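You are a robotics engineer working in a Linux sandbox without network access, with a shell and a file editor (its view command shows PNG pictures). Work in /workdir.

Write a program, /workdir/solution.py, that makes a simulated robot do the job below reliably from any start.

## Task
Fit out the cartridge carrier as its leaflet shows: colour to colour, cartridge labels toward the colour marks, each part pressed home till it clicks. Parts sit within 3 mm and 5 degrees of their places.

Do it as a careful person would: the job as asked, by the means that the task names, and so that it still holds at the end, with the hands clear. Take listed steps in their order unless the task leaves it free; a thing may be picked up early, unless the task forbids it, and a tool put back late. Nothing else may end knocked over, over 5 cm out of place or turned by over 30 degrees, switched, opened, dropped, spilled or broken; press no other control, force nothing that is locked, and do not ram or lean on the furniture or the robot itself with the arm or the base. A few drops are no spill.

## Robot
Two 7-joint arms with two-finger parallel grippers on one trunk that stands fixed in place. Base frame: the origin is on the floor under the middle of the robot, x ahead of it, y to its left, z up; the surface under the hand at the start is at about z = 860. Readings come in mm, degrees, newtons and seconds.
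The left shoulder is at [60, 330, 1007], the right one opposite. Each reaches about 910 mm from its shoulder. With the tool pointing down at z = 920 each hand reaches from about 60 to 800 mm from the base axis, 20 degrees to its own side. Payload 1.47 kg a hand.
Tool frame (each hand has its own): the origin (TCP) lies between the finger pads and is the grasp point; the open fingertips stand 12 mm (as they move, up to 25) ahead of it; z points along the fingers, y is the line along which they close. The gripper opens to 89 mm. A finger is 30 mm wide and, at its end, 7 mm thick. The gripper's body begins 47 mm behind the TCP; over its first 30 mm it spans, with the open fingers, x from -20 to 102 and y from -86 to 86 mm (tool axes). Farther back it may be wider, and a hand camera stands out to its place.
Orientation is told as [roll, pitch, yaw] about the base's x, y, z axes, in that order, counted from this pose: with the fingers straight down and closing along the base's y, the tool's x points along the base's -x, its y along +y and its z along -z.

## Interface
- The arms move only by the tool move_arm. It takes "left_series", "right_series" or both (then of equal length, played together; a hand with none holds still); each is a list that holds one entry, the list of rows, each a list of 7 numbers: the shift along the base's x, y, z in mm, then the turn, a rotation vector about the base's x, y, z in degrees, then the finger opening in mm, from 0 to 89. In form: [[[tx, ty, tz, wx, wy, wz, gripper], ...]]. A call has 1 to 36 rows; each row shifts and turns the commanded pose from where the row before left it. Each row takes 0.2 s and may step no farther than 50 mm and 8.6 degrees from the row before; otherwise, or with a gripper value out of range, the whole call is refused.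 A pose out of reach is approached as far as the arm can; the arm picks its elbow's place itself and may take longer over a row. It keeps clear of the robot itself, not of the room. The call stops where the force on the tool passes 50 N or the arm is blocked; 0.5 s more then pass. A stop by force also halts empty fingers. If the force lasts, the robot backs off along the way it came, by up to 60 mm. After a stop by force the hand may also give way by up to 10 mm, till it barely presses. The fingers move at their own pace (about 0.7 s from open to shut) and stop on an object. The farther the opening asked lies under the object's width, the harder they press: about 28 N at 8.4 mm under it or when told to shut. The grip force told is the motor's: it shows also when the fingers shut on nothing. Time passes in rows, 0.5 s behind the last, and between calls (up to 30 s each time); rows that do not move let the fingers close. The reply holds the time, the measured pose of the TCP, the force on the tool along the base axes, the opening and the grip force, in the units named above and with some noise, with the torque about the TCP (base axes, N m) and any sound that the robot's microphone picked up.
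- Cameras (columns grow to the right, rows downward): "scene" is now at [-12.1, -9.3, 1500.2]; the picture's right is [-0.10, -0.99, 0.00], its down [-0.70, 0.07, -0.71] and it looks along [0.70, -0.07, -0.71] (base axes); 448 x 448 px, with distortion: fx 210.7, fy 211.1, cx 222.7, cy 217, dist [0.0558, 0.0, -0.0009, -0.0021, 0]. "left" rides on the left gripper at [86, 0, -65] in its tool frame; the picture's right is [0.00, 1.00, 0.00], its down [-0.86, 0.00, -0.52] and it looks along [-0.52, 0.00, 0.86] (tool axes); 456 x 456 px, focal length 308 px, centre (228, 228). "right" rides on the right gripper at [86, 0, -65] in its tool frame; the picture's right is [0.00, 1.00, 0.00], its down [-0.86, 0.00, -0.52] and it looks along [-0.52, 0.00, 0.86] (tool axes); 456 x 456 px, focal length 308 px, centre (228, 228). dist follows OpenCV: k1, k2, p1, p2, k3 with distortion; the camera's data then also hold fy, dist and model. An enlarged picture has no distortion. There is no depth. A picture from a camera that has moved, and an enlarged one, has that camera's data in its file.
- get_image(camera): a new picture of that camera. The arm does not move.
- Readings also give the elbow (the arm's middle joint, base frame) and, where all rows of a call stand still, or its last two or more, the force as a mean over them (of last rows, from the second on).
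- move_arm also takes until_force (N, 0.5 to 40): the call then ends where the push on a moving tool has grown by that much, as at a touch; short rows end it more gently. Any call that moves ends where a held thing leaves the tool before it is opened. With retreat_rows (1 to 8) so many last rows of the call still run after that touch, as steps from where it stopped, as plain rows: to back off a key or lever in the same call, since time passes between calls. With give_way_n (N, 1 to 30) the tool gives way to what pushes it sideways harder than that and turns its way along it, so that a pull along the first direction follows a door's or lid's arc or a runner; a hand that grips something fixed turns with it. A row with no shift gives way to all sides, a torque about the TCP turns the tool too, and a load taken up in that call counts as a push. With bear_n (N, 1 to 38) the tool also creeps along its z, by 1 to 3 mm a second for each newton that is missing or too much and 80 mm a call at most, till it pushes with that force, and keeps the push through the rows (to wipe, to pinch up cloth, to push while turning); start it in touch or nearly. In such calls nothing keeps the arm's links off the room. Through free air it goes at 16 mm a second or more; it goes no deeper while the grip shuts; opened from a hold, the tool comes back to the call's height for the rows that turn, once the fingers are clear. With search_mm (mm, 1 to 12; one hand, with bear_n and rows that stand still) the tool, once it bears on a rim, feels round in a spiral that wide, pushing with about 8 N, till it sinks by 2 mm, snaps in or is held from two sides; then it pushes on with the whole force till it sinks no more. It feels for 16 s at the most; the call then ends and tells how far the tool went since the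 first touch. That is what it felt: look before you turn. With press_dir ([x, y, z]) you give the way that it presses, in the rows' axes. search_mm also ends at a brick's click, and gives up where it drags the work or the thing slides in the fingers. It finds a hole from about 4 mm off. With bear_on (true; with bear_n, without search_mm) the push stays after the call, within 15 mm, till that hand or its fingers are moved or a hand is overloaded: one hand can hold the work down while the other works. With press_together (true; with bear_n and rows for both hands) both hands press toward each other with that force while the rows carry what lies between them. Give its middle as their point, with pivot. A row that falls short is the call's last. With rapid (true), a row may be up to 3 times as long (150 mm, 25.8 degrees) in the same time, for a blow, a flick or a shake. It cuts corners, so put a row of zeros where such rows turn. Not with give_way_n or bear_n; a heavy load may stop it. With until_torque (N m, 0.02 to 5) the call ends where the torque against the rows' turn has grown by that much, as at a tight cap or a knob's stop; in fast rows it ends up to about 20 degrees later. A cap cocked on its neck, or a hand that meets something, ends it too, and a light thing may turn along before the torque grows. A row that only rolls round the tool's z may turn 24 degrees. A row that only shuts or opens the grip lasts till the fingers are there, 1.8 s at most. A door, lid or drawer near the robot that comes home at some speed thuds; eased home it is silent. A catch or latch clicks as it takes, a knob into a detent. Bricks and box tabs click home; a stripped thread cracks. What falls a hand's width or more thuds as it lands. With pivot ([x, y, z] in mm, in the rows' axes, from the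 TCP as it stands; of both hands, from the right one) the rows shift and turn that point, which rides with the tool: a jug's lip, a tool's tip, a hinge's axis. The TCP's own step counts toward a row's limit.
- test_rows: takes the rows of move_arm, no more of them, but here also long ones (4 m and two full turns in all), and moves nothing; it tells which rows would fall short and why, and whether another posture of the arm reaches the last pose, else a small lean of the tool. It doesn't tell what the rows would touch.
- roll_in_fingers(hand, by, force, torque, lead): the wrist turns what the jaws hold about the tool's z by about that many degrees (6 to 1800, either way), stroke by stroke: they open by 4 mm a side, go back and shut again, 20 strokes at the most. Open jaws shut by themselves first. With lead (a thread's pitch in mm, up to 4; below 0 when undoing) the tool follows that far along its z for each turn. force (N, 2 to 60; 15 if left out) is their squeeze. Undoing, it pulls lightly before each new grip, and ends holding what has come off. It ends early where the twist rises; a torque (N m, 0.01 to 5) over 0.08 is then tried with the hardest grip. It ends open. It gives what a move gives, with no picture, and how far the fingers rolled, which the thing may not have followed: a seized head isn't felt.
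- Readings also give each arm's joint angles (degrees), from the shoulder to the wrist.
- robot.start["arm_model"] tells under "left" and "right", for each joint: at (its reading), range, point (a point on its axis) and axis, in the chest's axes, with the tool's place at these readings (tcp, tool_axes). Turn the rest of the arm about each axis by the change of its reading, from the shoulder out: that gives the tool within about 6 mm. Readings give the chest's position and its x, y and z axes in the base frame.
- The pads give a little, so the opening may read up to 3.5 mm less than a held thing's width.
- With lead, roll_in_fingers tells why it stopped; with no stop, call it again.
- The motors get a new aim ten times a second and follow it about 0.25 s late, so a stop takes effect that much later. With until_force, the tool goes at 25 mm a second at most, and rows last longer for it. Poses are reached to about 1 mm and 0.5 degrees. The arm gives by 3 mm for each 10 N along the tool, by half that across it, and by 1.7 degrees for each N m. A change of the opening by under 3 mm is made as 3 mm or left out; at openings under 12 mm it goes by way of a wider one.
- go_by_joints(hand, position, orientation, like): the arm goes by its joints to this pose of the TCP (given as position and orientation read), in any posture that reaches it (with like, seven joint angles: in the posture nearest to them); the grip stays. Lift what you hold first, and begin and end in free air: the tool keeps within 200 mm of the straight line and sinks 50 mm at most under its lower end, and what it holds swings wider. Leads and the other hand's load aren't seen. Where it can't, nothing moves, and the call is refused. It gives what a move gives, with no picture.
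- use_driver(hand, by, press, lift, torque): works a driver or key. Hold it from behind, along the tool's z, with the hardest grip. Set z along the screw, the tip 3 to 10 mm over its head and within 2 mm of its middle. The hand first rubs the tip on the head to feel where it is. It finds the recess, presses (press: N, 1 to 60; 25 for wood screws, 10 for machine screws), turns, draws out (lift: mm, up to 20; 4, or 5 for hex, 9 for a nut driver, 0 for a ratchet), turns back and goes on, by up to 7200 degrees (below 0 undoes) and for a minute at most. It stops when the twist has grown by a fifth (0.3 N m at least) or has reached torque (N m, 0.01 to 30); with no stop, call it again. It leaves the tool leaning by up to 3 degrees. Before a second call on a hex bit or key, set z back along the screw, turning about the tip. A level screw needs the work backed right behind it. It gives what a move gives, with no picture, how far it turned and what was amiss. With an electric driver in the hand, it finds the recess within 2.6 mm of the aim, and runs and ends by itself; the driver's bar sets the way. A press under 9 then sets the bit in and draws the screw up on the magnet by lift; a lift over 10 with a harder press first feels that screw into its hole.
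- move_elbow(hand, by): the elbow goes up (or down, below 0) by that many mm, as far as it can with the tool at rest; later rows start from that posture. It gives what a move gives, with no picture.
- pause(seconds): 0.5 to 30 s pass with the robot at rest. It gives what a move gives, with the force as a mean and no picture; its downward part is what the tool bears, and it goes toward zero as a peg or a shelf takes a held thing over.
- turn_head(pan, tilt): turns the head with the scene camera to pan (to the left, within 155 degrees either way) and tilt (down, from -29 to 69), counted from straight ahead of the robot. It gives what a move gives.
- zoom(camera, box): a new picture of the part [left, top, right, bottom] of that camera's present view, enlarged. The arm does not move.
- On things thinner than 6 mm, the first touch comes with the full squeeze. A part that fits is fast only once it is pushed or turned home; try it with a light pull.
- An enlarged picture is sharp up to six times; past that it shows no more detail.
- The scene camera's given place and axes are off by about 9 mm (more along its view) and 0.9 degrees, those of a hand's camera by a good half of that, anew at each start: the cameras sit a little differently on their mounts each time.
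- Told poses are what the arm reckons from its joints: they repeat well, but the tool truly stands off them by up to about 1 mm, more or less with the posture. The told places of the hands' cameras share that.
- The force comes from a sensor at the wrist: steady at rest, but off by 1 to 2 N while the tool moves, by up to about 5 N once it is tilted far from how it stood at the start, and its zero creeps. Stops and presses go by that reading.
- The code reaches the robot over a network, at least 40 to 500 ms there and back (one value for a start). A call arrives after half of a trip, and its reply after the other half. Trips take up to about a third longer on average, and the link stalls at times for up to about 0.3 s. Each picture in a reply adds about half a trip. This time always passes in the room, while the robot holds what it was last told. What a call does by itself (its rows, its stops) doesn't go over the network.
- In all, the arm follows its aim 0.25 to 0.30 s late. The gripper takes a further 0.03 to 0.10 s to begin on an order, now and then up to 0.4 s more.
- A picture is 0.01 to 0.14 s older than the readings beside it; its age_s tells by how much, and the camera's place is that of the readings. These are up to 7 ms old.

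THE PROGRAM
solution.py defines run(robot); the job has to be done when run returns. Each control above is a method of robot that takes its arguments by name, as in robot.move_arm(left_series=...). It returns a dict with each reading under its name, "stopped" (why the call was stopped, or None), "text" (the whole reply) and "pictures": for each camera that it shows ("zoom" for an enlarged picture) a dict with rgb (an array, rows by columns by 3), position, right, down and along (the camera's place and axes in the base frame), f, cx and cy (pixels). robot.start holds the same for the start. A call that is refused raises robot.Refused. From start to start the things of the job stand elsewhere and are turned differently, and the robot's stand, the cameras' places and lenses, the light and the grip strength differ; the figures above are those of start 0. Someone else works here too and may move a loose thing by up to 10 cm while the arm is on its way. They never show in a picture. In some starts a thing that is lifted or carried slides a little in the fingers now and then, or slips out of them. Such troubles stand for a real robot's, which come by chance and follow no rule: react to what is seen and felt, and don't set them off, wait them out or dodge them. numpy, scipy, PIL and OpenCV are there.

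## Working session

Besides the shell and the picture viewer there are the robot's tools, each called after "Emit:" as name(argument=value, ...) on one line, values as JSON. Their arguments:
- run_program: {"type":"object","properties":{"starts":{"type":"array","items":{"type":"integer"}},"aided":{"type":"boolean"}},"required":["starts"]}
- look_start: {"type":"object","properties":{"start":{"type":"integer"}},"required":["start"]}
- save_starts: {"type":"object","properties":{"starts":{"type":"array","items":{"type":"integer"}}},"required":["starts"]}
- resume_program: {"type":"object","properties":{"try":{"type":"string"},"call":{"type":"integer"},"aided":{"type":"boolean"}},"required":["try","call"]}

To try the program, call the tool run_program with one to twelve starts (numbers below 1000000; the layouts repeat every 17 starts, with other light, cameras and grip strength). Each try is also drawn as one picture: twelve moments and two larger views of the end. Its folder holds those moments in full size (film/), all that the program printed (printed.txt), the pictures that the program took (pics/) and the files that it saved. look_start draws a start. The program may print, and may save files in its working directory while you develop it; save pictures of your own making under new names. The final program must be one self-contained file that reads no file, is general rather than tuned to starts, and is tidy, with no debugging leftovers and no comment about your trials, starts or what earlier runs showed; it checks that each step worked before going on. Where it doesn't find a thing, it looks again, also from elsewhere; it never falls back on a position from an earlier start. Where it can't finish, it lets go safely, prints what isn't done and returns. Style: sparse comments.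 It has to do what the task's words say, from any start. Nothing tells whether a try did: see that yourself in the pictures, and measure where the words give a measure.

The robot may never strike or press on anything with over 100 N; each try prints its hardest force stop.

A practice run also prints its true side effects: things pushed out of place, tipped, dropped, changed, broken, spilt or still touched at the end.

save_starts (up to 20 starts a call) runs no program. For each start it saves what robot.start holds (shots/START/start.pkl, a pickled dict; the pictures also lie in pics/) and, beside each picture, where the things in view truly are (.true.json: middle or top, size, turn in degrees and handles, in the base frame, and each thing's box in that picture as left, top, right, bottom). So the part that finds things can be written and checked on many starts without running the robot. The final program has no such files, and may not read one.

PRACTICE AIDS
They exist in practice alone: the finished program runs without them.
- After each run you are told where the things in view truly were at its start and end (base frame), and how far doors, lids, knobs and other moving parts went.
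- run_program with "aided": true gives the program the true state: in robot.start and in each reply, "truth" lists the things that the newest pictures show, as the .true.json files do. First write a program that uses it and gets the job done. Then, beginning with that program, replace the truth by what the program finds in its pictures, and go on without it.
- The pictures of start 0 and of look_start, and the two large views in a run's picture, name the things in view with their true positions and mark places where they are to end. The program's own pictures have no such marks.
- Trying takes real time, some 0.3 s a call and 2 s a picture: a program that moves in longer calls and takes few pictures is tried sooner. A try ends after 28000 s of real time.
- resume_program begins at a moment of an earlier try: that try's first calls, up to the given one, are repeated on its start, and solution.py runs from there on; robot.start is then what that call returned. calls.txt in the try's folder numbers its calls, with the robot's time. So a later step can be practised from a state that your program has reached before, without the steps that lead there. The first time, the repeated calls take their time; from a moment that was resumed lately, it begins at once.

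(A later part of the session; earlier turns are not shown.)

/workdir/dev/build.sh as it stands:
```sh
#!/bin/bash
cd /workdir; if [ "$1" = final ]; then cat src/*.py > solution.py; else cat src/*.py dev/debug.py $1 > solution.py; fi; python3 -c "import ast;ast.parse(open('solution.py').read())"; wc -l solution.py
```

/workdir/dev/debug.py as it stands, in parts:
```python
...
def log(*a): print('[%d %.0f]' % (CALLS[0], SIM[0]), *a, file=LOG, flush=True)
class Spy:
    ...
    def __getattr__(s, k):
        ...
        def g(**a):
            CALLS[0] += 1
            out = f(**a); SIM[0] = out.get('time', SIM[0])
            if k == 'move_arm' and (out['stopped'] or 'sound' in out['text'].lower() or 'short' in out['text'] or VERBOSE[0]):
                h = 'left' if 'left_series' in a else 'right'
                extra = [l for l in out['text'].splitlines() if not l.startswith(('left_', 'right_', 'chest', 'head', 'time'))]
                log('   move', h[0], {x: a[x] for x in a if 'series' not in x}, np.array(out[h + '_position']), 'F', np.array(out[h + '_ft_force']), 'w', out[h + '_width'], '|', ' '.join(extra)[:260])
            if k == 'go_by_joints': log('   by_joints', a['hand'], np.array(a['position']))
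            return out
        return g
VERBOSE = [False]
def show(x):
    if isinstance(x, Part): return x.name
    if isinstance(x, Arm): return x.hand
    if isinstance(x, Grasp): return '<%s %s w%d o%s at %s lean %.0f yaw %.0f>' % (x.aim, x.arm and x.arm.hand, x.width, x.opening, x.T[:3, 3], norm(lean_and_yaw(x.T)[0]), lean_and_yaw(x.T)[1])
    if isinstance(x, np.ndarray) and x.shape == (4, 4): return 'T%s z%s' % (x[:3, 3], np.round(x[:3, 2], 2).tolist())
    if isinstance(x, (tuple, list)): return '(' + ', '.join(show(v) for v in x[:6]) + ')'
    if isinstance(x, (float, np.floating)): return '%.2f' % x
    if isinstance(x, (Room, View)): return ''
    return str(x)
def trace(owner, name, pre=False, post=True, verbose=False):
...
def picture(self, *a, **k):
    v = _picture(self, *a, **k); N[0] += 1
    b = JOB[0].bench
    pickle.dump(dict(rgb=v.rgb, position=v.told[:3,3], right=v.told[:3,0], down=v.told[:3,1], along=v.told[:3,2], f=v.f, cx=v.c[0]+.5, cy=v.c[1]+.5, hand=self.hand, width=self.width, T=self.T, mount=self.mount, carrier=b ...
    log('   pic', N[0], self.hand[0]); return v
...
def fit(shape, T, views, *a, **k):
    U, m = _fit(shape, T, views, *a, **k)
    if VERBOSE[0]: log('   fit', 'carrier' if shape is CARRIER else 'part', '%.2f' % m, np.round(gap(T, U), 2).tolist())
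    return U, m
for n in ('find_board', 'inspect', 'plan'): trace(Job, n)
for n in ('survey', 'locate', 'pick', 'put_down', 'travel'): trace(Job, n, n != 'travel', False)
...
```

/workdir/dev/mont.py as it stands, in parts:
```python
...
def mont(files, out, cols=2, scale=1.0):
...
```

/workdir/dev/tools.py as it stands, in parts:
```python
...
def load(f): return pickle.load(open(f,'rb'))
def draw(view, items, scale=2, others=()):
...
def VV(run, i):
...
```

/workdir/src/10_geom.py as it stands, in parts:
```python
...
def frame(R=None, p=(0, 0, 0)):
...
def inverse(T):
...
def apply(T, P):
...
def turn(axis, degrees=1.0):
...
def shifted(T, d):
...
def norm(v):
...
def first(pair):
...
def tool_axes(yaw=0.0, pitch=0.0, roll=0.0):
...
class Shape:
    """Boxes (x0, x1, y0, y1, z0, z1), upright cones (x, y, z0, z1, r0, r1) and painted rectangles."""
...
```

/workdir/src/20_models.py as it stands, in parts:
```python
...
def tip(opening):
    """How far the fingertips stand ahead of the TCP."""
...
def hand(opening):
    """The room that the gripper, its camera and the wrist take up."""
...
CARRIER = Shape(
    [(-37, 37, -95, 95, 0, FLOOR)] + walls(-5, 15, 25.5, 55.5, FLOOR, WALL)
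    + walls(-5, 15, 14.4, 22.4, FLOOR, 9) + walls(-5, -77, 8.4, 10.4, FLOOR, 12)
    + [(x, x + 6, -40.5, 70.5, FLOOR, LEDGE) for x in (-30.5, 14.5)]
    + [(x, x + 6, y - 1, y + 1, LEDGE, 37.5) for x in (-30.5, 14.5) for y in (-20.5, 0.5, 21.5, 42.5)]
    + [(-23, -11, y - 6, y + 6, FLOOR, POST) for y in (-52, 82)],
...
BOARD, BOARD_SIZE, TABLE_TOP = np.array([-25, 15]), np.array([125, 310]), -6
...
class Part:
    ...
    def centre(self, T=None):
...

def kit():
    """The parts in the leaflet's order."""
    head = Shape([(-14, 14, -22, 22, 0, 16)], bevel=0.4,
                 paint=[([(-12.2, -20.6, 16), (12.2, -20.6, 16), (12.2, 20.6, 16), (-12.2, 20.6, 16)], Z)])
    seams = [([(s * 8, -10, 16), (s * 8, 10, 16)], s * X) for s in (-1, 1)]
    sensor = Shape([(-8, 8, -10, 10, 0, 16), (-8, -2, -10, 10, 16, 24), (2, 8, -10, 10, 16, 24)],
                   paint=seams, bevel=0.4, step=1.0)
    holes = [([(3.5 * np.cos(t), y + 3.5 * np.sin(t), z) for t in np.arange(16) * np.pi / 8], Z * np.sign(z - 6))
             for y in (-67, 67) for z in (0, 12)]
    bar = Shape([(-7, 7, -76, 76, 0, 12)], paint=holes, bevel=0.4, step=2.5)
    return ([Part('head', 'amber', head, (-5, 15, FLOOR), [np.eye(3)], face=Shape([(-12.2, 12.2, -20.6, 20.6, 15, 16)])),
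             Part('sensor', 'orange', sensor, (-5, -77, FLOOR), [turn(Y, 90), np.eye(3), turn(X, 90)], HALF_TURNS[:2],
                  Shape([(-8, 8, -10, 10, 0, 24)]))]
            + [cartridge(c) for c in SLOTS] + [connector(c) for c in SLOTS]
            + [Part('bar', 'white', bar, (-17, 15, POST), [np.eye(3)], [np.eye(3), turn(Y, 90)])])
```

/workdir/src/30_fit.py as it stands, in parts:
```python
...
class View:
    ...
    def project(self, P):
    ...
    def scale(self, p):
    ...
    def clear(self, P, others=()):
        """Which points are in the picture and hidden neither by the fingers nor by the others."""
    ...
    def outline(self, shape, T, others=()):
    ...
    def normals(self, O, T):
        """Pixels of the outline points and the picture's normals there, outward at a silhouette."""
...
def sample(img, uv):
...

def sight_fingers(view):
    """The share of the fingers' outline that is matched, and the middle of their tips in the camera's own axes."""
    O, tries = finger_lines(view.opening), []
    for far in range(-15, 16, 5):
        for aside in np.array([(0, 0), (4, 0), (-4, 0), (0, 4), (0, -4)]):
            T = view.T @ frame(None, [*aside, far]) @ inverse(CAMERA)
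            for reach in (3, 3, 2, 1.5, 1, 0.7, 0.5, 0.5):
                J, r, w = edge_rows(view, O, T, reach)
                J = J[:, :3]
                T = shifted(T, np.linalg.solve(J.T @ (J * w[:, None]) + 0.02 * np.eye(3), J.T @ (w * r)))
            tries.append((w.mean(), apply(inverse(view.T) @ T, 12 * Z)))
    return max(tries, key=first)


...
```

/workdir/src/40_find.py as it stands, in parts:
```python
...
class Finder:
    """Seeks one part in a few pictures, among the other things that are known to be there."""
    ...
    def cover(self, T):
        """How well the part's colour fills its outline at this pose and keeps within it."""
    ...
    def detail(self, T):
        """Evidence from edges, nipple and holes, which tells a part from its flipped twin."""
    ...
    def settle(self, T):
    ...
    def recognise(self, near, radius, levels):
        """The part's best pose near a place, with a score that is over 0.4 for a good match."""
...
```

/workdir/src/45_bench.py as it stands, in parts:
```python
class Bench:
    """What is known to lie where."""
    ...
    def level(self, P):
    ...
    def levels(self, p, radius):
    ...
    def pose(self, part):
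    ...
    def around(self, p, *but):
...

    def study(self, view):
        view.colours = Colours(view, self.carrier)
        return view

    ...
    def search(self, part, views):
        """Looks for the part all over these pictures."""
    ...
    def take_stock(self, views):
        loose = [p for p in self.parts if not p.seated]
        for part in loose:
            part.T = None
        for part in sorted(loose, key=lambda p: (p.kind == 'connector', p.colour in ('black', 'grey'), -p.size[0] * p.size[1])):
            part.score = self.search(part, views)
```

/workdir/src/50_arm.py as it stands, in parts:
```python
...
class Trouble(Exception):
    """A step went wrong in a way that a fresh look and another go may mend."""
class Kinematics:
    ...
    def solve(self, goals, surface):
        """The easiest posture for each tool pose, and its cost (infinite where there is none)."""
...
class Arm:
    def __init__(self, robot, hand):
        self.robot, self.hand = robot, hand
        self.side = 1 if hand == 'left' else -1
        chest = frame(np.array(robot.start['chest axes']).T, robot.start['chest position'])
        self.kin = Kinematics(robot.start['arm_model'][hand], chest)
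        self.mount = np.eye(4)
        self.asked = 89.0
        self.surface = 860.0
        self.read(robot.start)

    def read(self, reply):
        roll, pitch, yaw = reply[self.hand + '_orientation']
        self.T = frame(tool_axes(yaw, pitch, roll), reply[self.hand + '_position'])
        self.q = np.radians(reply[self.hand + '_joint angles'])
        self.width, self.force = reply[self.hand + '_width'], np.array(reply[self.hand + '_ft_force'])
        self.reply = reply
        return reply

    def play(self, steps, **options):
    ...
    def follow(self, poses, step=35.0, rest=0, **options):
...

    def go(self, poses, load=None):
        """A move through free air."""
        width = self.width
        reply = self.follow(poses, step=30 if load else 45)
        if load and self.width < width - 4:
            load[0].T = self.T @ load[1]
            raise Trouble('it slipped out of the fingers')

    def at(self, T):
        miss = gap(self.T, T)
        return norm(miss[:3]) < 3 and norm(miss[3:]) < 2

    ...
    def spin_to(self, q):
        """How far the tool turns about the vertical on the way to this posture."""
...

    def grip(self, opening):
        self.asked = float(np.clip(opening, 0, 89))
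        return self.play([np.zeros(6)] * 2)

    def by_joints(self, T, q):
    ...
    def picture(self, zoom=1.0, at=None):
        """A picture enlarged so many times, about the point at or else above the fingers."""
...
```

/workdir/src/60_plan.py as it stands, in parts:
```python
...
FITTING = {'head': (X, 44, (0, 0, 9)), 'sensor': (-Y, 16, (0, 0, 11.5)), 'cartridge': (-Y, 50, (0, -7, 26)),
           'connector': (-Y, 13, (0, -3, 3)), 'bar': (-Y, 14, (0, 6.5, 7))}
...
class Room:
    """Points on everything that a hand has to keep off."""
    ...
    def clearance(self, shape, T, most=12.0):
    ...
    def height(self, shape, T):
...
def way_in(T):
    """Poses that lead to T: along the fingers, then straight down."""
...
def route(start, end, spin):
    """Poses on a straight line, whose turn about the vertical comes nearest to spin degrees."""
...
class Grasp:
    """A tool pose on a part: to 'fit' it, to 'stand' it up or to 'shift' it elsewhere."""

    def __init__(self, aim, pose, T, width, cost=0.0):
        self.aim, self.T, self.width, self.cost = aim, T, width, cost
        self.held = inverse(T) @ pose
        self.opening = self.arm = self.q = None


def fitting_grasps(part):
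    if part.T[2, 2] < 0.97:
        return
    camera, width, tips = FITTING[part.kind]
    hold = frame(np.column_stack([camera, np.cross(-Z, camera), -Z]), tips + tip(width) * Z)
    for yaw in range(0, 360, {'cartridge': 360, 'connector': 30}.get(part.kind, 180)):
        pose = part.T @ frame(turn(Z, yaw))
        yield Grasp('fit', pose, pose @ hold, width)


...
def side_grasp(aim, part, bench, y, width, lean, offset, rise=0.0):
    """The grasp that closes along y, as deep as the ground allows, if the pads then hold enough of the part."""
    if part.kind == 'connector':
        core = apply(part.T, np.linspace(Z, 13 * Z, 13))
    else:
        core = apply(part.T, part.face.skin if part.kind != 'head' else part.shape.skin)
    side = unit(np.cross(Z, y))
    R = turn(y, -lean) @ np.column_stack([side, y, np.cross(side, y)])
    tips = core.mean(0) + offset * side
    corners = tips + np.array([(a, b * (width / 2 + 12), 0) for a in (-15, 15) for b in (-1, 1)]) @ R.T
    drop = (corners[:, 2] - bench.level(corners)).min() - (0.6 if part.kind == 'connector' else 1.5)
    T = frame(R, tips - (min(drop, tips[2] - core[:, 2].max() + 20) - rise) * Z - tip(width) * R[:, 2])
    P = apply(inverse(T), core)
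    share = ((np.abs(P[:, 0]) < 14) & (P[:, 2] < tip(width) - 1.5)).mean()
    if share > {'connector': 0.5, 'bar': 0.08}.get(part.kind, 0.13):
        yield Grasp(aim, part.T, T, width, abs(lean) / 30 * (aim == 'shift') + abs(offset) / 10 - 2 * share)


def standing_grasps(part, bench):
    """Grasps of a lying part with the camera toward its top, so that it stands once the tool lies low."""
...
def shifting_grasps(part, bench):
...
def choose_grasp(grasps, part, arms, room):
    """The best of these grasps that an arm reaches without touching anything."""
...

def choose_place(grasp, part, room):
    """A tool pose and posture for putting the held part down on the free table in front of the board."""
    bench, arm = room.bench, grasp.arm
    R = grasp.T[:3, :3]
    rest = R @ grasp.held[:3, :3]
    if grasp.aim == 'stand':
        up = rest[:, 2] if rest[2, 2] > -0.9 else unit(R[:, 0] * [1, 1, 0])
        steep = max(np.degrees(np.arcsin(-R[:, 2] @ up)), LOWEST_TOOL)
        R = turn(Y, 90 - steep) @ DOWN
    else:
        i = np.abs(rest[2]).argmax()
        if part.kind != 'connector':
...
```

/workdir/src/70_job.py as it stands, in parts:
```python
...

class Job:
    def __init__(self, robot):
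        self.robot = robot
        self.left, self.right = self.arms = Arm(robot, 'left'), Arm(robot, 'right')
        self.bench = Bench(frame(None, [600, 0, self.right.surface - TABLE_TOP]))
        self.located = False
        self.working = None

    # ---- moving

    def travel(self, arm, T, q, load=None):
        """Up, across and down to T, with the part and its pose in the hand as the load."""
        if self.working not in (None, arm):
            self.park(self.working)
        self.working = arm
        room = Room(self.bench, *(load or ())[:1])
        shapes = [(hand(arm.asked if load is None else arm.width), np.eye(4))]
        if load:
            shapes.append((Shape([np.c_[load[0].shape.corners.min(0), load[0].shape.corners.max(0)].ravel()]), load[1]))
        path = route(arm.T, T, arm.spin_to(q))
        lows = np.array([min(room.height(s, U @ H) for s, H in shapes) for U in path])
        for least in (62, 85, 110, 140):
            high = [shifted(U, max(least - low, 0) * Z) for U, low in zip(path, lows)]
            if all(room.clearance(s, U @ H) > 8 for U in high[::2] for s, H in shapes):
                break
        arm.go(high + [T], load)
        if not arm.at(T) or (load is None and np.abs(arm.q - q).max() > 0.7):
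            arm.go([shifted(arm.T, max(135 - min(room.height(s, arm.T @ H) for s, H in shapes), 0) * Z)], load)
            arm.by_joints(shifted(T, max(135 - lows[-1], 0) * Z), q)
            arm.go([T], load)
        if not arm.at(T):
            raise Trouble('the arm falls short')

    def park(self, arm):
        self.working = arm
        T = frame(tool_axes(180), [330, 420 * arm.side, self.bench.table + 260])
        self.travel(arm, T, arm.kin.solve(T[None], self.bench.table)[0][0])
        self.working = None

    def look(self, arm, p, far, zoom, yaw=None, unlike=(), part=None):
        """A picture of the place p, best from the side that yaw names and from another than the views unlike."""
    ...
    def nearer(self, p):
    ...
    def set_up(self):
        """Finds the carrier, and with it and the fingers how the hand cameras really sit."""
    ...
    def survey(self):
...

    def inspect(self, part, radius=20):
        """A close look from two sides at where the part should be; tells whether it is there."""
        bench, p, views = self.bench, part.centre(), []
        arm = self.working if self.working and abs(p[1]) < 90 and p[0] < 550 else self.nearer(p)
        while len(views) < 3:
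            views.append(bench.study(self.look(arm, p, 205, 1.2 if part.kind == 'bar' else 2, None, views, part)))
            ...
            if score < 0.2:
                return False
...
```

View /workdir/m.png

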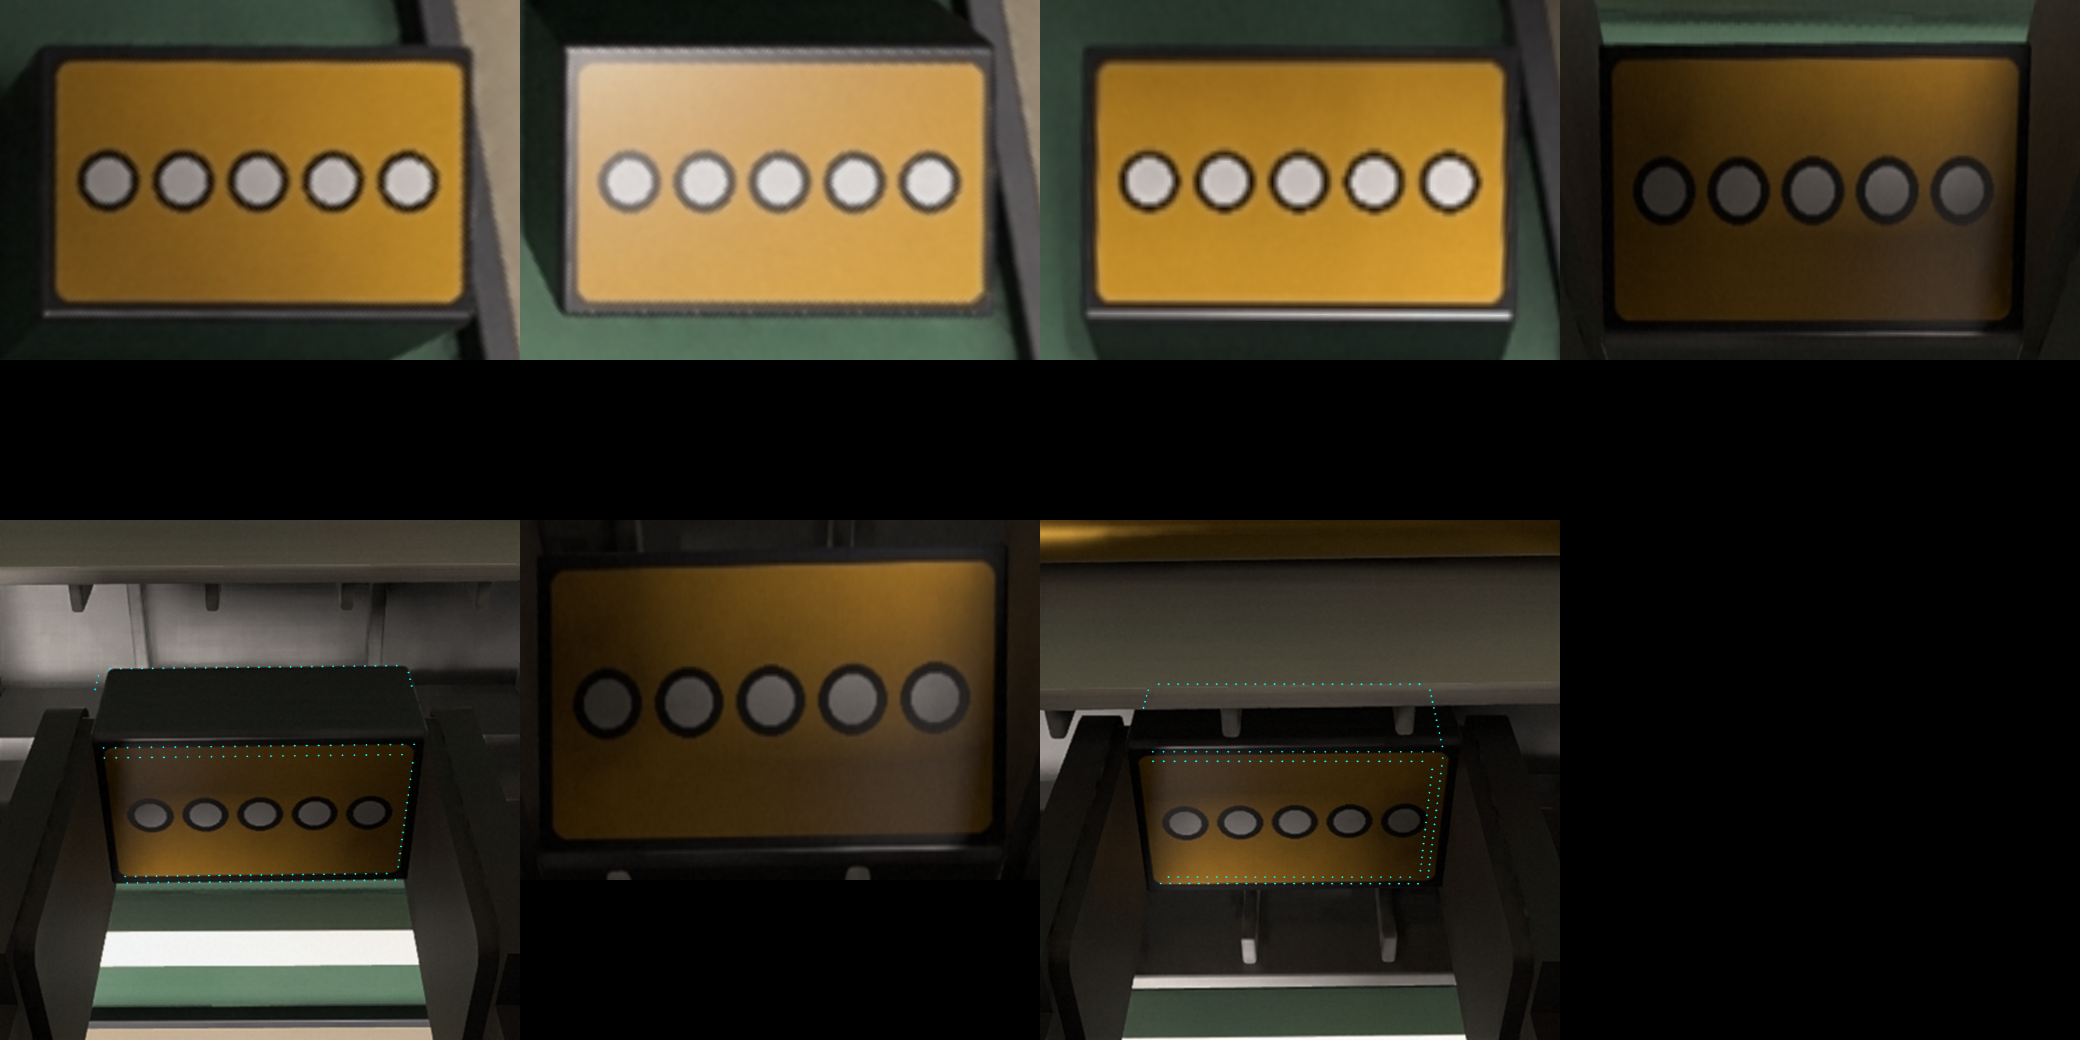

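```bash
cd /workdir && python3 - <<'E'
import re
def sub(f,a,b,n=1):
    s=open(f).read(); assert a in s,(f,a); open(f,'w').write(s.replace(a,b,n))
sub('src/20_models.py','''    head = Shape([(-14, 14, -22, 22, 0, 16)], bevel=0.4,
                 paint=[([(-12.2, -20.6, 16), (12.2, -20.6, 16), (12.2, 20.6, 16), (-12.2, 20.6, 16)], Z)])
''','''    label = [([(-12.2, -20.3, 16), (12.2, -20.3, 16), (12.2, 20.3, 16), (-12.2, 20.3, 16)], Z)]
    head = Shape([(-14, 14, -22, 22, 0, 16)], paint=label + [(circle(7.5 * i, 16, 2.3), Z) for i in range(-2, 3)], bevel=0.6)
''')
sub('src/20_models.py','''    holes = [([(3.5 * np.cos(t), y + 3.5 * np.sin(t), z) for t in np.arange(16) * np.pi / 8], Z * np.sign(z - 6))
             for y in (-67, 67) for z in (0, 12)]
''','''    holes = [(circle(y, z, 3.5), Z * np.sign(z - 6)) for y in (-67, 67) for z in (0, 12)]
''')
sub('src/20_models.py','-12.2, 12.2, -20.6, 20.6','-12.2, 12.2, -20.3, 20.3')
sub('src/20_models.py','def kit():','''def circle(y, z, r):
    return [(r * np.cos(t), y + r * np.sin(t), z) for t in np.arange(16) * np.pi / 8]


def kit():''')
sub('src/30_fit.py','def sight_fingers(view):','''def sight_held(shape, held, view):
    """A part's pose in the jaws, whose pads let it slide and turn, and the share of its edges that is matched."""
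    tool, pivot = view.tool, (tip(view.opening) - 5) * Z
    k = view.scale(apply(tool, pivot))
    img = cv2.GaussianBlur(np.log(view.img + 10), (0, 0), 0.35 * k)
    slides = np.array([(x, 0, z) for x in np.arange(-10, 10.1, 0.8) for z in np.arange(-10, 10.1, 0.8)])
    doubt, slides, tries = norm(slides) / 150, slides @ tool[:3, :3].T, []
    for angle in range(-30, 31, 3):
        T = tool @ frame(turn(Y, angle), pivot - turn(Y, angle) @ pivot) @ held
        O = view.outline(shape, T)
        if len(O) > 20:
            O = O[::len(O) // 150 + 1]
            n = 0.5 * k * view.normals(O, T)[1]
            uv = view.project(apply(T, O[:, :3]) + slides[:, None])
            score = np.minimum(norm(sample(img, uv + n) - sample(img, uv - n)) / 0.3, 1).mean(1) - doubt - abs(angle) / 400
            tries.append((score.max(), shifted(T, slides[score.argmax()])))
    fits = []
    for T in [tool @ held] + [T for _, T in sorted(tries, key=first, reverse=True)[:4]]:
        T, share = fit(shape, T, [view], [1.5, 0.3, 1.5, 0.3, 3, 0.3], (), (1.2, 1.2, 0.8, 0.8, 0.5, 0.4), axes=tool)
        off = gap(held, inverse(tool) @ T)
        fits.append((share - norm(off[:3]) / 200 - norm(off[3:]) / 400, inverse(tool) @ T))
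    return max(fits, key=first)


def sight_fingers(view):''')
sub('src/45_bench.py','    def study(self, view):','''    def lay_flat(self, part, T):
        """The pose with a face that nearly lies on the ground laid right on it."""
        i = np.abs(T[2, :3]).argmax()
        up = T[:3, i] * np.sign(T[2, i])
        if up[2] < 0.998 or (part.kind == 'connector' and i != 2):
            return T
        R = turn(np.degrees(np.cross(up, Z))) @ T[:3, :3]
        flat = frame(R, part.centre(T) - R @ part.middle)
        corners = apply(flat, part.shape.corners)
        drop = (corners[:, 2] - self.level(corners)).min()
        return shifted(flat, -drop * Z) if abs(drop) < 2 else T

    def study(self, view):''')
sub('src/45_bench.py','part.score = self.search(part, views)','self.search(part, views)')

s=open('src/50_arm.py').read()
s=s.replace('''        self.surface = 860.0
''','''        self.load = None
''')
s=s.replace('''        self.reply = reply
        return reply
''','''        if self.load and self.width < self.load.width - 6:
            self.let_go()
            raise Trouble('it slipped out of the fingers')
        return reply

    def let_go(self):
        if self.load:
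            self.load.part.T, self.load = self.T @ self.load.held, None
''')
a=s.index('    def go(self, poses'); b=s.index('    def at(self, T)')
s=s[:a]+'''    def go(self, poses):
        """A move through free air."""
        return self.follow(poses, step=30 if self.load else 45)

    def shapes(self):
        """The hand and what it holds, with their poses in the tool's axes."""
        if not self.load:
            return [(hand(max(self.asked, self.width)), np.eye(4))]
        corners = self.load.part.shape.corners
        return [(hand(self.width), np.eye(4)), (Shape([np.c_[corners.min(0), corners.max(0)].ravel()]), self.load.held)]

'''+s[b:]
s=s.replace('''    def grip(self, opening):
        self.asked''','''    def grip(self, opening):
        self.let_go()
        self.asked''')
open('src/50_arm.py','w').write(s)

s=open('src/60_plan.py').read()
s=s.replace('''    def __init__(self, aim, pose, T, width, cost=0.0):
        self.aim, self.T, self.width, self.cost = aim, T, width, cost
        self.held = inverse(T) @ pose
''','''    def __init__(self, aim, part, pose, T, width, cost=0.0):
        self.aim, self.part, self.T, self.width, self.cost = aim, part, T, width, cost
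        self.held = inverse(T) @ pose
''').replace("Grasp('fit', pose,","Grasp('fit', part, pose,").replace("Grasp(aim, part.T,","Grasp(aim, part, part.T,")
s=s.replace('''def choose_place(grasp, part, room):
    """A tool pose and posture for putting the held part down on the free table in front of the board."""
    bench, arm = room.bench, grasp.arm
''','''def choose_place(grasp, room):
    """A tool pose and posture for putting the held part down on the free table in front of the board."""
    bench, arm, part = room.bench, grasp.arm, grasp.part
''')
open('src/60_plan.py','w').write(s)

s=open('src/70_job.py').read()
a=s.index('class Job:'); b=s.index('    def park(self')
s=s[:a]+'''class Job:
    def __init__(self, robot):
        self.robot = robot
        self.left, self.right = self.arms = Arm(robot, 'left'), Arm(robot, 'right')
        self.bench = Bench(frame(None, [600, 0, SURFACE - TABLE_TOP]))
        self.working = None

    # ---- moving

    def travel(self, arm, T, q=None):
        """Up, across and down to T, in a posture like q."""
        if self.working not in (None, arm):
            self.park(self.working)
        self.working = arm
        q = arm.kin.solve(T[None], self.bench.table)[0][0] if q is None else q
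        room, shapes = Room(self.bench, arm.load and arm.load.part), arm.shapes()
        path = route(arm.T, T, arm.spin_to(q))
        lows = np.array([min(room.height(s, U @ H) for s, H in shapes) for U in path])
        for least in (62, 85, 110, 140):
            high = [shifted(U, max(least - low, 0) * Z) for U, low in zip(path, lows)]
            if all(room.clearance(s, U @ H) > 8 for U in high[::2] for s, H in shapes):
                break
        arm.go(high + [T])
        if not arm.at(T) or (not arm.load and np.abs(arm.q - q).max() > 0.9):
            arm.go([shifted(arm.T, max(135 - min(room.height(s, arm.T @ H) for s, H in shapes), 0) * Z)])
            arm.by_joints(shifted(T, max(135 - lows[-1], 0) * Z), q)
            arm.go([T])
        if not arm.at(T):
            raise Trouble('the arm falls short')

'''+s[b:]
s=s.replace('''        T = frame(tool_axes(180), [330, 420 * arm.side, self.bench.table + 260])
        self.travel(arm, T, arm.kin.solve(T[None], self.bench.table)[0][0])
''','''        self.travel(arm, frame(tool_axes(180), [330, 420 * arm.side, self.bench.table + 260]))
''')
a=s.index('    def inspect(self')
s=s[:a]+'''    def inspect(self, part):
        """A close look from two sides at where the part should be; tells whether it is there."""
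        bench, p, views = self.bench, part.centre(), []
        arm = self.working if self.working and abs(p[1]) < 90 and p[0] < 550 else self.nearer(p)
        while len(views) < 3:
            views.append(bench.study(self.look(arm, p, 205, 1.2 if part.kind == 'bar' else 2, None, views, part)))
            score, T = Finder(part, views, bench.around(p, part)).recognise(p, 20, bench.levels(p, 12))
            if score < 0.2:
                return False
            if len(views) > 1 and score > 0.4:
                break
        part.T = bench.lay_flat(part, T)
        for other in bench.neighbours(part, 65):
            score, T = Finder(other, views, bench.around(p, other)).settle(other.T)
            if score > 0.5:
                other.T = T
        return True

    def locate(self, part):
        bench = self.bench
        if part.T is not None:
            p = part.centre()
            fell = apply(part.T, part.shape.corners)[:, 2].min() > bench.level(p) + 12
            if not fell and self.inspect(part):
                return
            p[2], views = bench.level(p), []
            for _ in range(2):
                views.append(bench.study(self.look(self.nearer(p), p, 320, 1, None, views)))
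            if bench.search(part, views) > 0.3 and self.inspect(part):
                return
        self.survey()
        if part.T is None or not self.inspect(part):
            raise Trouble('it is not to be found')

    # ---- handling

    def plan(self, part, aims=('fit', 'stand', 'shift')):
        room = Room(self.bench, part)
        for aim, grasps, arms in (('fit', fitting_grasps(part), [self.right]),
                                  ('stand', standing_grasps(part, self.bench), self.arms),
                                  ('shift', shifting_grasps(part, self.bench), self.arms)):
            grasp = aim in aims and choose_grasp(grasps, part, arms, room)
            if grasp:
                return grasp

    def pick(self, grasp):
        arm, part, bench = grasp.arm, grasp.part, self.bench
        self.travel(arm, way_in(grasp.T)[0], grasp.q)
        p = part.centre()
        view = bench.study(arm.picture(1 if part.kind == 'bar' else 1.6, p))
        finder = Finder(part, [view], bench.around(p, part))
        T = fit(part.shape, part.T, [view], [2, 2, 0.3, 0.3, 0.3, 1], finder.others)[0]
        if finder.cover(T) + 0.5 * finder.detail(T) < 0.25 or norm(part.centre(T) - p) > 3:
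            raise Trouble('it is not where it was')
        goal = shifted(grasp.T, (part.centre(T) - p) * [1, 1, 0])
        arm.grip(grasp.opening)
        if not arm.follow(way_in(goal)[1:2], until_force=8)['stopped']:
            arm.follow([shifted(goal, 4 * Z)], until_force=6)
        if norm(arm.T[:3, 3] - goal[:3, 3]) > 6:
            raise Trouble('something is in the way of the fingers')
        feel = part.kind == 'connector' and grasp.aim != 'fit' and part.T[2, 2] < 0.9
        if arm.follow([shifted(goal, -1.5 * feel * Z)], step=0.8, until_force=4)['stopped']:
            arm.follow([shifted(arm.T, 0.6 * Z)])
        held = inverse(arm.T) @ goal @ grasp.held
        arm.grip(0)
        if not grasp.width - 5 < arm.width < grasp.width + 2:
            raise Trouble('the grip missed')
        grasp.held, arm.load = shifted(held, [0, grasp.held[1, 3] - held[1, 3], 0]), grasp
        arm.go(way_in(arm.T)[1::-1])

    def check_hold(self, grasp):
        arm, part = grasp.arm, grasp.part
        view = arm.picture(np.clip(90 / part.size.max(), 1, 2.6), apply(arm.T, part.centre(grasp.held)))
        share, held = sight_held(part.shape, grasp.held, view)
        if share > 0.3:
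            grasp.held = held
        return share > 0.3

    def put_down(self, grasp):
        arm = grasp.arm
        self.check_hold(grasp)
        T, q = choose_place(grasp, Room(self.bench, grasp.part))
        self.travel(arm, way_in(T)[0], q)
        arm.go([way_in(T)[1], shifted(T, 14 * Z)])
        if not arm.follow([shifted(T, 4 * Z)], step=3, until_force=4)['stopped']:
            arm.follow([shifted(T, -5 * Z)], step=0.8, until_force=3)
        arm.grip(grasp.width + 20)
        arm.follow(way_in(arm.T)[1::-1], step=15)

    def aim(self, grasp, height):
        """Brings the held part to this height over its seat, by pictures of both."""
        arm, part, bench = grasp.arm, grasp.part, self.bench
        seated = [(p.shape, bench.pose(p)) for p in bench.parts if p.seated]
        self.check_hold(grasp)
        seen, share = fit(CARRIER, bench.carrier, [arm.picture()], [2, 2, 1, 0.1, 0.1, 1],
                          seated + [(part.shape, arm.T @ grasp.held)])
        goal = seen @ part.seat @ inverse(grasp.held)
        arm.follow([shifted(goal, (arm.T - goal)[2, 3] * Z)])
        arm.follow([shifted(goal, height * Z)], until_force=6)
        return goal

    def press(self, grasp, goal):
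        """Tells whether the part clicked home."""
        arm = grasp.arm
        text = arm.follow([shifted(goal, -2 * Z)], step=2.5, until_force=3)['text']
        for force in (22, 28):
            if 'snap' not in text or arm.T[2, 3] > goal[2, 3] + 2:
                text += arm.play([np.zeros(6)] * 3, bear_n=force, search_mm=4, press_dir=[0, 0, -1])['text']
        return 'snap' in text

    def insert(self, grasp):
        arm, part, bench = grasp.arm, grasp.part, self.bench
        high, low = HOVER[part.kind]
        self.check_hold(grasp)
        for _ in range(3):
            self.travel(arm, shifted(bench.carrier @ part.seat @ inverse(grasp.held), high * Z))
            goal = self.aim(grasp, low)
            part.seated = self.press(grasp, goal)
            if part.seated:
                arm.grip(grasp.width + 4)
            arm.follow([shifted(arm.T, (goal[2, 3] + high - arm.T[2, 3]) * Z)], step=15)
            if part.seated:
                return
        raise Trouble('it does not go home')

    def advance(self, part):
        """One step toward the part's seat: it is fitted or stood up, or it or a neighbour is put on the table."""
        self.locate(part)
        grasp = self.plan(part)
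        for other in self.bench.neighbours(part, 130):
            if not grasp and self.plan(other, ('stand', 'shift')):
                self.locate(other)
                grasp = self.plan(other, ('stand', 'shift'))
        if not grasp:
            raise Trouble('there is no way to take it')
        self.pick(grasp)
        (self.insert if grasp.aim == 'fit' else self.put_down)(grasp)

    def recover(self):
        """Empties the working hand and lifts it clear."""
        arm = self.working
        if arm and arm.load:
            arm.load.aim = 'shift'
            self.put_down(arm.load)
        elif arm:
            if arm.asked < arm.width - 1:
                arm.grip(arm.width + 6)
            arm.follow([shifted(arm.T, 40 * Z)], step=15)

    def persist(self, done, step, tries):
        trouble = None
        for _ in range(tries):
            if done():
                break
            try:
                if trouble:
                    self.recover()
                trouble = None
                step()
            except (Trouble, self.robot.Refused) as error:
                trouble = error
        return done()

    def run(self):
        self.set_up()
        self.survey()
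        for part in self.bench.parts:
            if not self.persist(lambda: part.seated, lambda: self.advance(part), 10):
                break
        self.park(self.working or self.right)


def run(robot):
    Job(robot).run()
'''
s=s.replace('''class Job:''','''SURFACE = 860
# Heights over its seat from which each kind of part is aimed, and from which it is lowered by feel.
HOVER = {'head': (45, 12), 'sensor': (30, 14), 'cartridge': (58, 24), 'connector': (30, 13), 'bar': (30, 14)}


class Job:''',1)
open('src/70_job.py','w').write(s)
sub('src/45_bench.py','    def lay_flat(self','''    def neighbours(self, part, reach):
        """The loose parts near this one, the nearest first."""
        loose = [(norm(p.centre() - part.centre()), p) for p in self.parts if p is not part and not p.seated and p.T is not None]
        return [p for far, p in sorted(loose, key=first) if far < reach]

    def lay_flat(self''')

s=open('dev/debug.py').read()
s=s.replace("('left_', 'right_', 'chest', 'head', 'time')","('left_', 'right_', 'chest', 'head,', 'head pan', 'time', 'left joints', 'right joints', 'truth')")
s=s.replace("'sound' in out['text'].lower()","'heard' in out['text']")
s=s.replace("            if k == 'go_by_joints'","            TR[0] = out.get('truth', TR[0]) if out.get('pictures') else TR[0]\n            if k == 'go_by_joints'")
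s=s.replace("VERBOSE = [False]","""VERBOSE = [False]; TR = [None]
def tname(p): return {'head':'print head','sensor':'strip sensor','bar':'clamp bar'}.get(p.kind) or (p.colour+(' tube connector' if p.kind=='connector' else ' cartridge'))
def true_of(part, T):
    th = TR[0]; th = th.get('things', th) if isinstance(th, dict) else th
    for t in th or []:
        if t['name'] == tname(part): return 'true-est %s tilt %s/%.0f' % (np.array(t['centre']) - apply(T, Z * part.size[2] / 2), t.get('tilt'), np.degrees(np.arccos(np.clip(T[2, 2], -1, 1))))
    return ''""")
s=s.replace("return '<%s %s w%d","return '<%s %s %s w%d").replace("(x.aim, x.arm","(x.aim, x.part.name, x.arm")
s=s.replace("carrier=b.carrier, parts","carrier=b.carrier, truth=TR[0], load=self.load and (self.load.part.name, self.load.held, self.load.aim), parts")
s=s.replace("    if VERBOSE[0]: log('   fit', 'carrier' if shape is CARRIER else 'part',","    if VERBOSE[0] and shape is CARRIER: log('   fit carrier',")
a=s.index("for n in ('find_board'")
s=s[:a]+'''_sh = sight_held
def sight_held(shape, held, view):
    m, H = _sh(shape, held, view); part = next(p for p in JOB[0].bench.parts if p.shape is shape)
    log('   held pic', N[0], '%.2f' % m, part.centre(H) - part.centre(held), gap(held, H)[3:], true_of(part, view.tool @ H)); return m, H
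_ins = Job.inspect
def inspect(self, part):
    r = _ins(self, part); log('  inspect', part.name, r, 'pic', N[0], show(part.T), true_of(part, part.T)); return r
Job.inspect = inspect
_press = Job.press
def press(self, grasp, goal):
    r = _press(self, grasp, goal); log('  PRESS', grasp.part.name, r, 'off goal', gap(goal, grasp.arm.T)); return r
Job.press = press
for n in ('find_board', 'plan'): trace(Job, n)
for n in ('survey', 'locate', 'pick', 'put_down', 'travel', 'recover'): trace(Job, n, n != 'travel', False)
trace(Job, 'advance', False, False)
trace(Job, 'insert', True, False, True)
trace(Finder, 'recognise'); trace(Bench, 'search')
for n in ('register', 'sight_fingers', 'choose_place'): trace(globals(), n)
JOB = [None]
def run(robot):
    JOB[0] = job = Job(Spy(robot))
    try: job.run()
    except Exception: log(traceback.format_exc()); print(traceback.format_exc()[-400:])
    print('seated', sum(p.seated for p in job.bench.parts), 'calls', CALLS[0], 'sim', SIM[0], 'real %.0f' % (time.time() - T0))
'''
open('dev/debug.py','w').write(s)
E
cat > /tmp/a.py <<'E'
vs=[VV('009_start4',i) for i in (22,24)]
part=kit()[0]; ims=[]
for v in vs:
    camera,width,tips=FITTING['head']
    held=inverse(frame(np.column_stack([camera,np.cross(-Z,camera),-Z]),tips+tip(width)*Z))
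    t=time.time(); m,H=sight_held(part.shape,held,v); print(m,gap(held,H),time.time()-t)
    ims.append(draw(v,[(part.shape,v.tool@H)],scale=1.5))
mont(ims,'m.png',2)
E
dev/t.sh /tmp/a.py; dev/build.sh
```

```text
0.6676493472537948 [ 0.67 -0.17  0.6   0.44  0.23 -0.33] 0.6816294193267822
0.5792319241138025 [ 1.01 -0.19  0.32  0.43  0.38 -0.31] 0.6060388088226318
1508 solution.py
```

View /workdir/m.png

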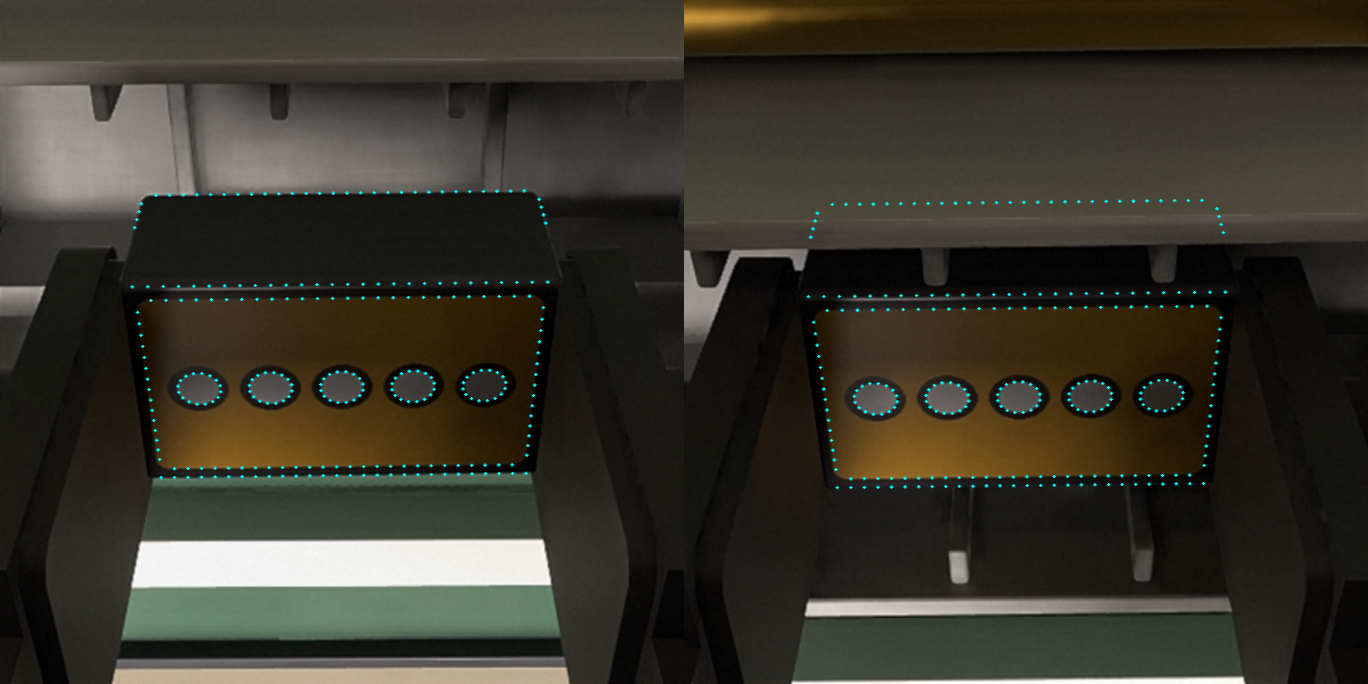

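Emit:
run_program(starts=[4,6,10], aided=true)

```text
start 4: the program ran to its end; ended at 814 s after 331 calls; force stops 0; side effects: pc sensor is still touched; picture: runs/012_start4/film.png
truly, at the start (base frame, mm): print head middle [452.0, -231.0, 874.0], turned 169.0 degrees; strip sensor middle [502.0, -135.0, 874.0], turned 72.0 degrees; black cartridge middle [525.0, 72.0, 879.0], turned 94.0 degrees; grey cartridge middle [469.0, 67.0, 875.0], turned 23.0 degrees; blue cartridge middle [468.0, 214.0, 875.0], turned -108.0 degrees; pink cartridge middle [690.0, 80.0, 872.0], turned 0.0 degrees; yellow cartridge middle [634.0, 168.0, 875.0], turned -1.0 degrees; black tube connector middle [499.0, -341.0, 872.0], turned -30.0 degrees; grey tube connector middle [687.0, -277.0, 866.0], turned -45.0 degrees; blue tube connector middle [446.0, -177.0, 872.0], turned -154.0 degrees; pink tube connector middle [545.0, -210.0, 872.0], turned -171.0 degrees; yellow tube connector middle [614.0, -228.0, 872.0], turned -44.0 degrees; clamp bar middle [468.0, -50.0, 872.0], turned -90.0 degrees; green job board middle [546.0, -50.0, 867.0], turned -90.0 degrees; carrier body middle [571.0, -65.0, 903.0], turned -90.0 degrees
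truly, at the end (base frame, mm): print head middle [567.0, -50.0, 878.0], turned 90.0 degrees; strip sensor middle [110.0, -38.0, 748.0], turned 31.0 degrees; black cartridge middle [525.0, 72.0, 879.0], turned 92.0 degrees; grey cartridge middle [469.0, 67.0, 875.0], turned 23.0 degrees; blue cartridge middle [468.0, 214.0, 875.0], turned -105.0 degrees; pink cartridge middle [690.0, 80.0, 872.0], turned 0.0 degrees; yellow cartridge middle [634.0, 168.0, 875.0], turned 0.0 degrees; black tube connector middle [498.0, -342.0, 872.0], turned -94.0 degrees; blue tube connector middle [446.0, -178.0, 872.0], turned -90.0 degrees; pink tube connector middle [545.0, -211.0, 872.0], turned -107.0 degrees; yellow tube connector middle [613.0, -228.0, 872.0], turned -108.0 degrees; clamp bar middle [468.0, -50.0, 872.0], turned -90.0 degrees; teal t-shirt middle [558.0, 380.0, 882.0], its own corners (two of the hem, then the upper outer ends) [[507.0, 357.0, 863.0], [562.0, 386.0, 862.0], [590.0, 318.0, 861.0], [514.0, 495.0, 861.0]], the middle of its top edge [603.0, 415.0, 862.0], 22% lying open; folded teal t-shirt middle [561.0, -494.0, 891.0], turned -89.0 degrees; folded teal t-shirt middle [571.0, -490.0, 870.0], turned -91.0 degrees
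seated 1 calls 331 sim 814.4 real 610

start 6: the program ran to its end; ended at 1480 s after 701 calls; force stops 0; side effects: none; picture: runs/012_start6/film.png
truly, at the start (base frame, mm): print head middle [594.0, -205.0, 874.0], turned -37.0 degrees; strip sensor middle [443.0, -335.0, 874.0], turned 88.0 degrees; black cartridge middle [517.0, 224.0, 879.0], turned -51.0 degrees; grey cartridge middle [531.0, 134.0, 875.0], turned -32.0 degrees; blue cartridge middle [480.0, 165.0, 875.0], turned -143.0 degrees; pink cartridge middle [625.0, 225.0, 875.0], turned -167.0 degrees; yellow cartridge middle [531.0, 71.0, 875.0], turned -56.0 degrees; black tube connector middle [496.0, -179.0, 872.0], turned -168.0 degrees; grey tube connector middle [480.0, 79.0, 872.0], turned 83.0 degrees; blue tube connector middle [515.0, -136.0, 872.0], turned -70.0 degrees; pink tube connector middle [468.0, -211.0, 872.0], turned 77.0 degrees; yellow tube connector middle [647.0, -228.0, 872.0], turned 31.0 degrees; clamp bar middle [468.0, -50.0, 872.0], turned -90.0 degrees; green job board middle [546.0, -50.0, 867.0], turned -90.0 degrees; carrier body middle [571.0, -65.0, 903.0], turned -90.0 degrees; teal t-shirt middle [558.0, 380.0, 882.0], its own corners (two of the hem, then the upper outer ends) [[507.0, 357.0, 863.0], [562.0, 386.0, 862.0], [590.0, 318.0, 861.0], [514.0, 495.0, 861.0]], the middle of its top edge [603.0, 415.0, 862.0], 22% lying open
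truly, at the end (base frame, mm): strip sensor middle [567.0, -142.0, 882.0], turned 90.0 degrees; black cartridge middle [567.0, -8.0, 913.0], turned -89.0 degrees; grey cartridge middle [567.0, -33.0, 913.0], turned -90.0 degrees; blue cartridge middle [567.0, -54.0, 913.0], turned -90.0 degrees; pink cartridge middle [567.0, -75.0, 913.0], turned -90.0 degrees; yellow cartridge middle [567.0, -96.0, 913.0], turned -90.0 degrees; black tube connector middle [580.0, -8.0, 943.0], turned -36.0 degrees; grey tube connector middle [580.0, -33.0, 943.0], turned -19.0 degrees; blue tube connector middle [518.0, -135.0, 872.0], turned 9.0 degrees; pink tube connector middle [313.0, 32.0, 872.0], turned 129.0 degrees; clamp bar middle [282.0, -155.0, 866.0], turned -60.0 degrees; teal t-shirt middle [558.0, 380.0, 882.0], its own corners (two of the hem, then the upper outer ends) [[507.0, 357.0, 863.0], [562.0, 386.0, 862.0], [590.0, 318.0, 861.0], [514.0, 495.0, 861.0]], the middle of its top edge [603.0, 415.0, 862.0], 22% lying open; folded teal t-shirt middle [561.0, -494.0, 891.0], turned -89.0 degrees; folded teal t-shirt middle [571.0, -490.0, 870.0], turned -91.0 degrees
seated 9 calls 701 sim 1480.1 real 966

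start 10: the program ran to its end; ended at 1652 s after 761 calls; force stops 0; side effects: none; picture: runs/012_start10/film.png
truly, at the start (base frame, mm): print head middle [689.0, 92.0, 868.0], turned 93.0 degrees; strip sensor middle [508.0, -63.0, 874.0], turned -163.0 degrees; black cartridge middle [575.0, 150.0, 879.0], turned -107.0 degrees; grey cartridge middle [474.0, -175.0, 875.0], turned 50.0 degrees; blue cartridge middle [474.0, 163.0, 875.0], turned 178.0 degrees; pink cartridge middle [640.0, 167.0, 875.0], turned -166.0 degrees; yellow cartridge middle [551.0, 61.0, 875.0], turned 98.0 degrees; black tube connector middle [457.0, -99.0, 872.0], turned -62.0 degrees; grey tube connector middle [498.0, -314.0, 872.0], turned -176.0 degrees; blue tube connector middle [512.0, -274.0, 872.0], turned -166.0 degrees; pink tube connector middle [681.0, -83.0, 866.0], turned -161.0 degrees; yellow tube connector middle [549.0, -259.0, 872.0], turned -159.0 degrees; clamp bar middle [495.0, 45.0, 872.0], turned -84.0 degrees; green job board middle [546.0, -50.0, 867.0], turned -90.0 degrees; carrier body middle [571.0, -65.0, 903.0], turned -90.0 degrees; teal t-shirt middle [558.0, 380.0, 882.0], its own corners (two of the hem, then the upper outer ends) [[507.0, 357.0, 863.0], [562.0, 386.0, 862.0], [590.0, 318.0, 861.0], [514.0, 495.0, 861.0]], the middle of its top edge [603.0, 415.0, 862.0], 22% lying open
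truly, at the end (base frame, mm): print head middle [567.0, -50.0, 878.0], turned 90.0 degrees; strip sensor middle [567.0, -142.0, 882.0], turned 90.0 degrees; black cartridge middle [567.0, -8.0, 913.0], turned -90.0 degrees; grey cartridge middle [567.0, -33.0, 913.0], turned -90.0 degrees; blue cartridge middle [567.0, -54.0, 913.0], turned -90.0 degrees; pink cartridge middle [567.0, -75.0, 913.0], turned -90.0 degrees; yellow cartridge middle [567.0, -95.0, 913.0], turned -90.0 degrees; black tube connector middle [580.0, -7.0, 944.0], turned 104.0 degrees; blue tube connector middle [580.0, -53.0, 943.0], turned 88.0 degrees; pink tube connector middle [681.0, -83.0, 866.0], turned -161.0 degrees; clamp bar middle [495.0, 45.0, 872.0], turned -84.0 degrees; teal t-shirt middle [558.0, 380.0, 882.0], its own corners (two of the hem, then the upper outer ends) [[507.0, 357.0, 863.0], [562.0, 386.0, 862.0], [590.0, 318.0, 861.0], [514.0, 495.0, 861.0]], the middle of its top edge [603.0, 415.0, 862.0], 22% lying open; folded teal t-shirt middle [561.0, -494.0, 891.0], turned -89.0 degrees; folded teal t-shirt middle [571.0, -490.0, 870.0], turned -91.0 degrees
seated 10 calls 761 sim 1652.3 real 1054
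```

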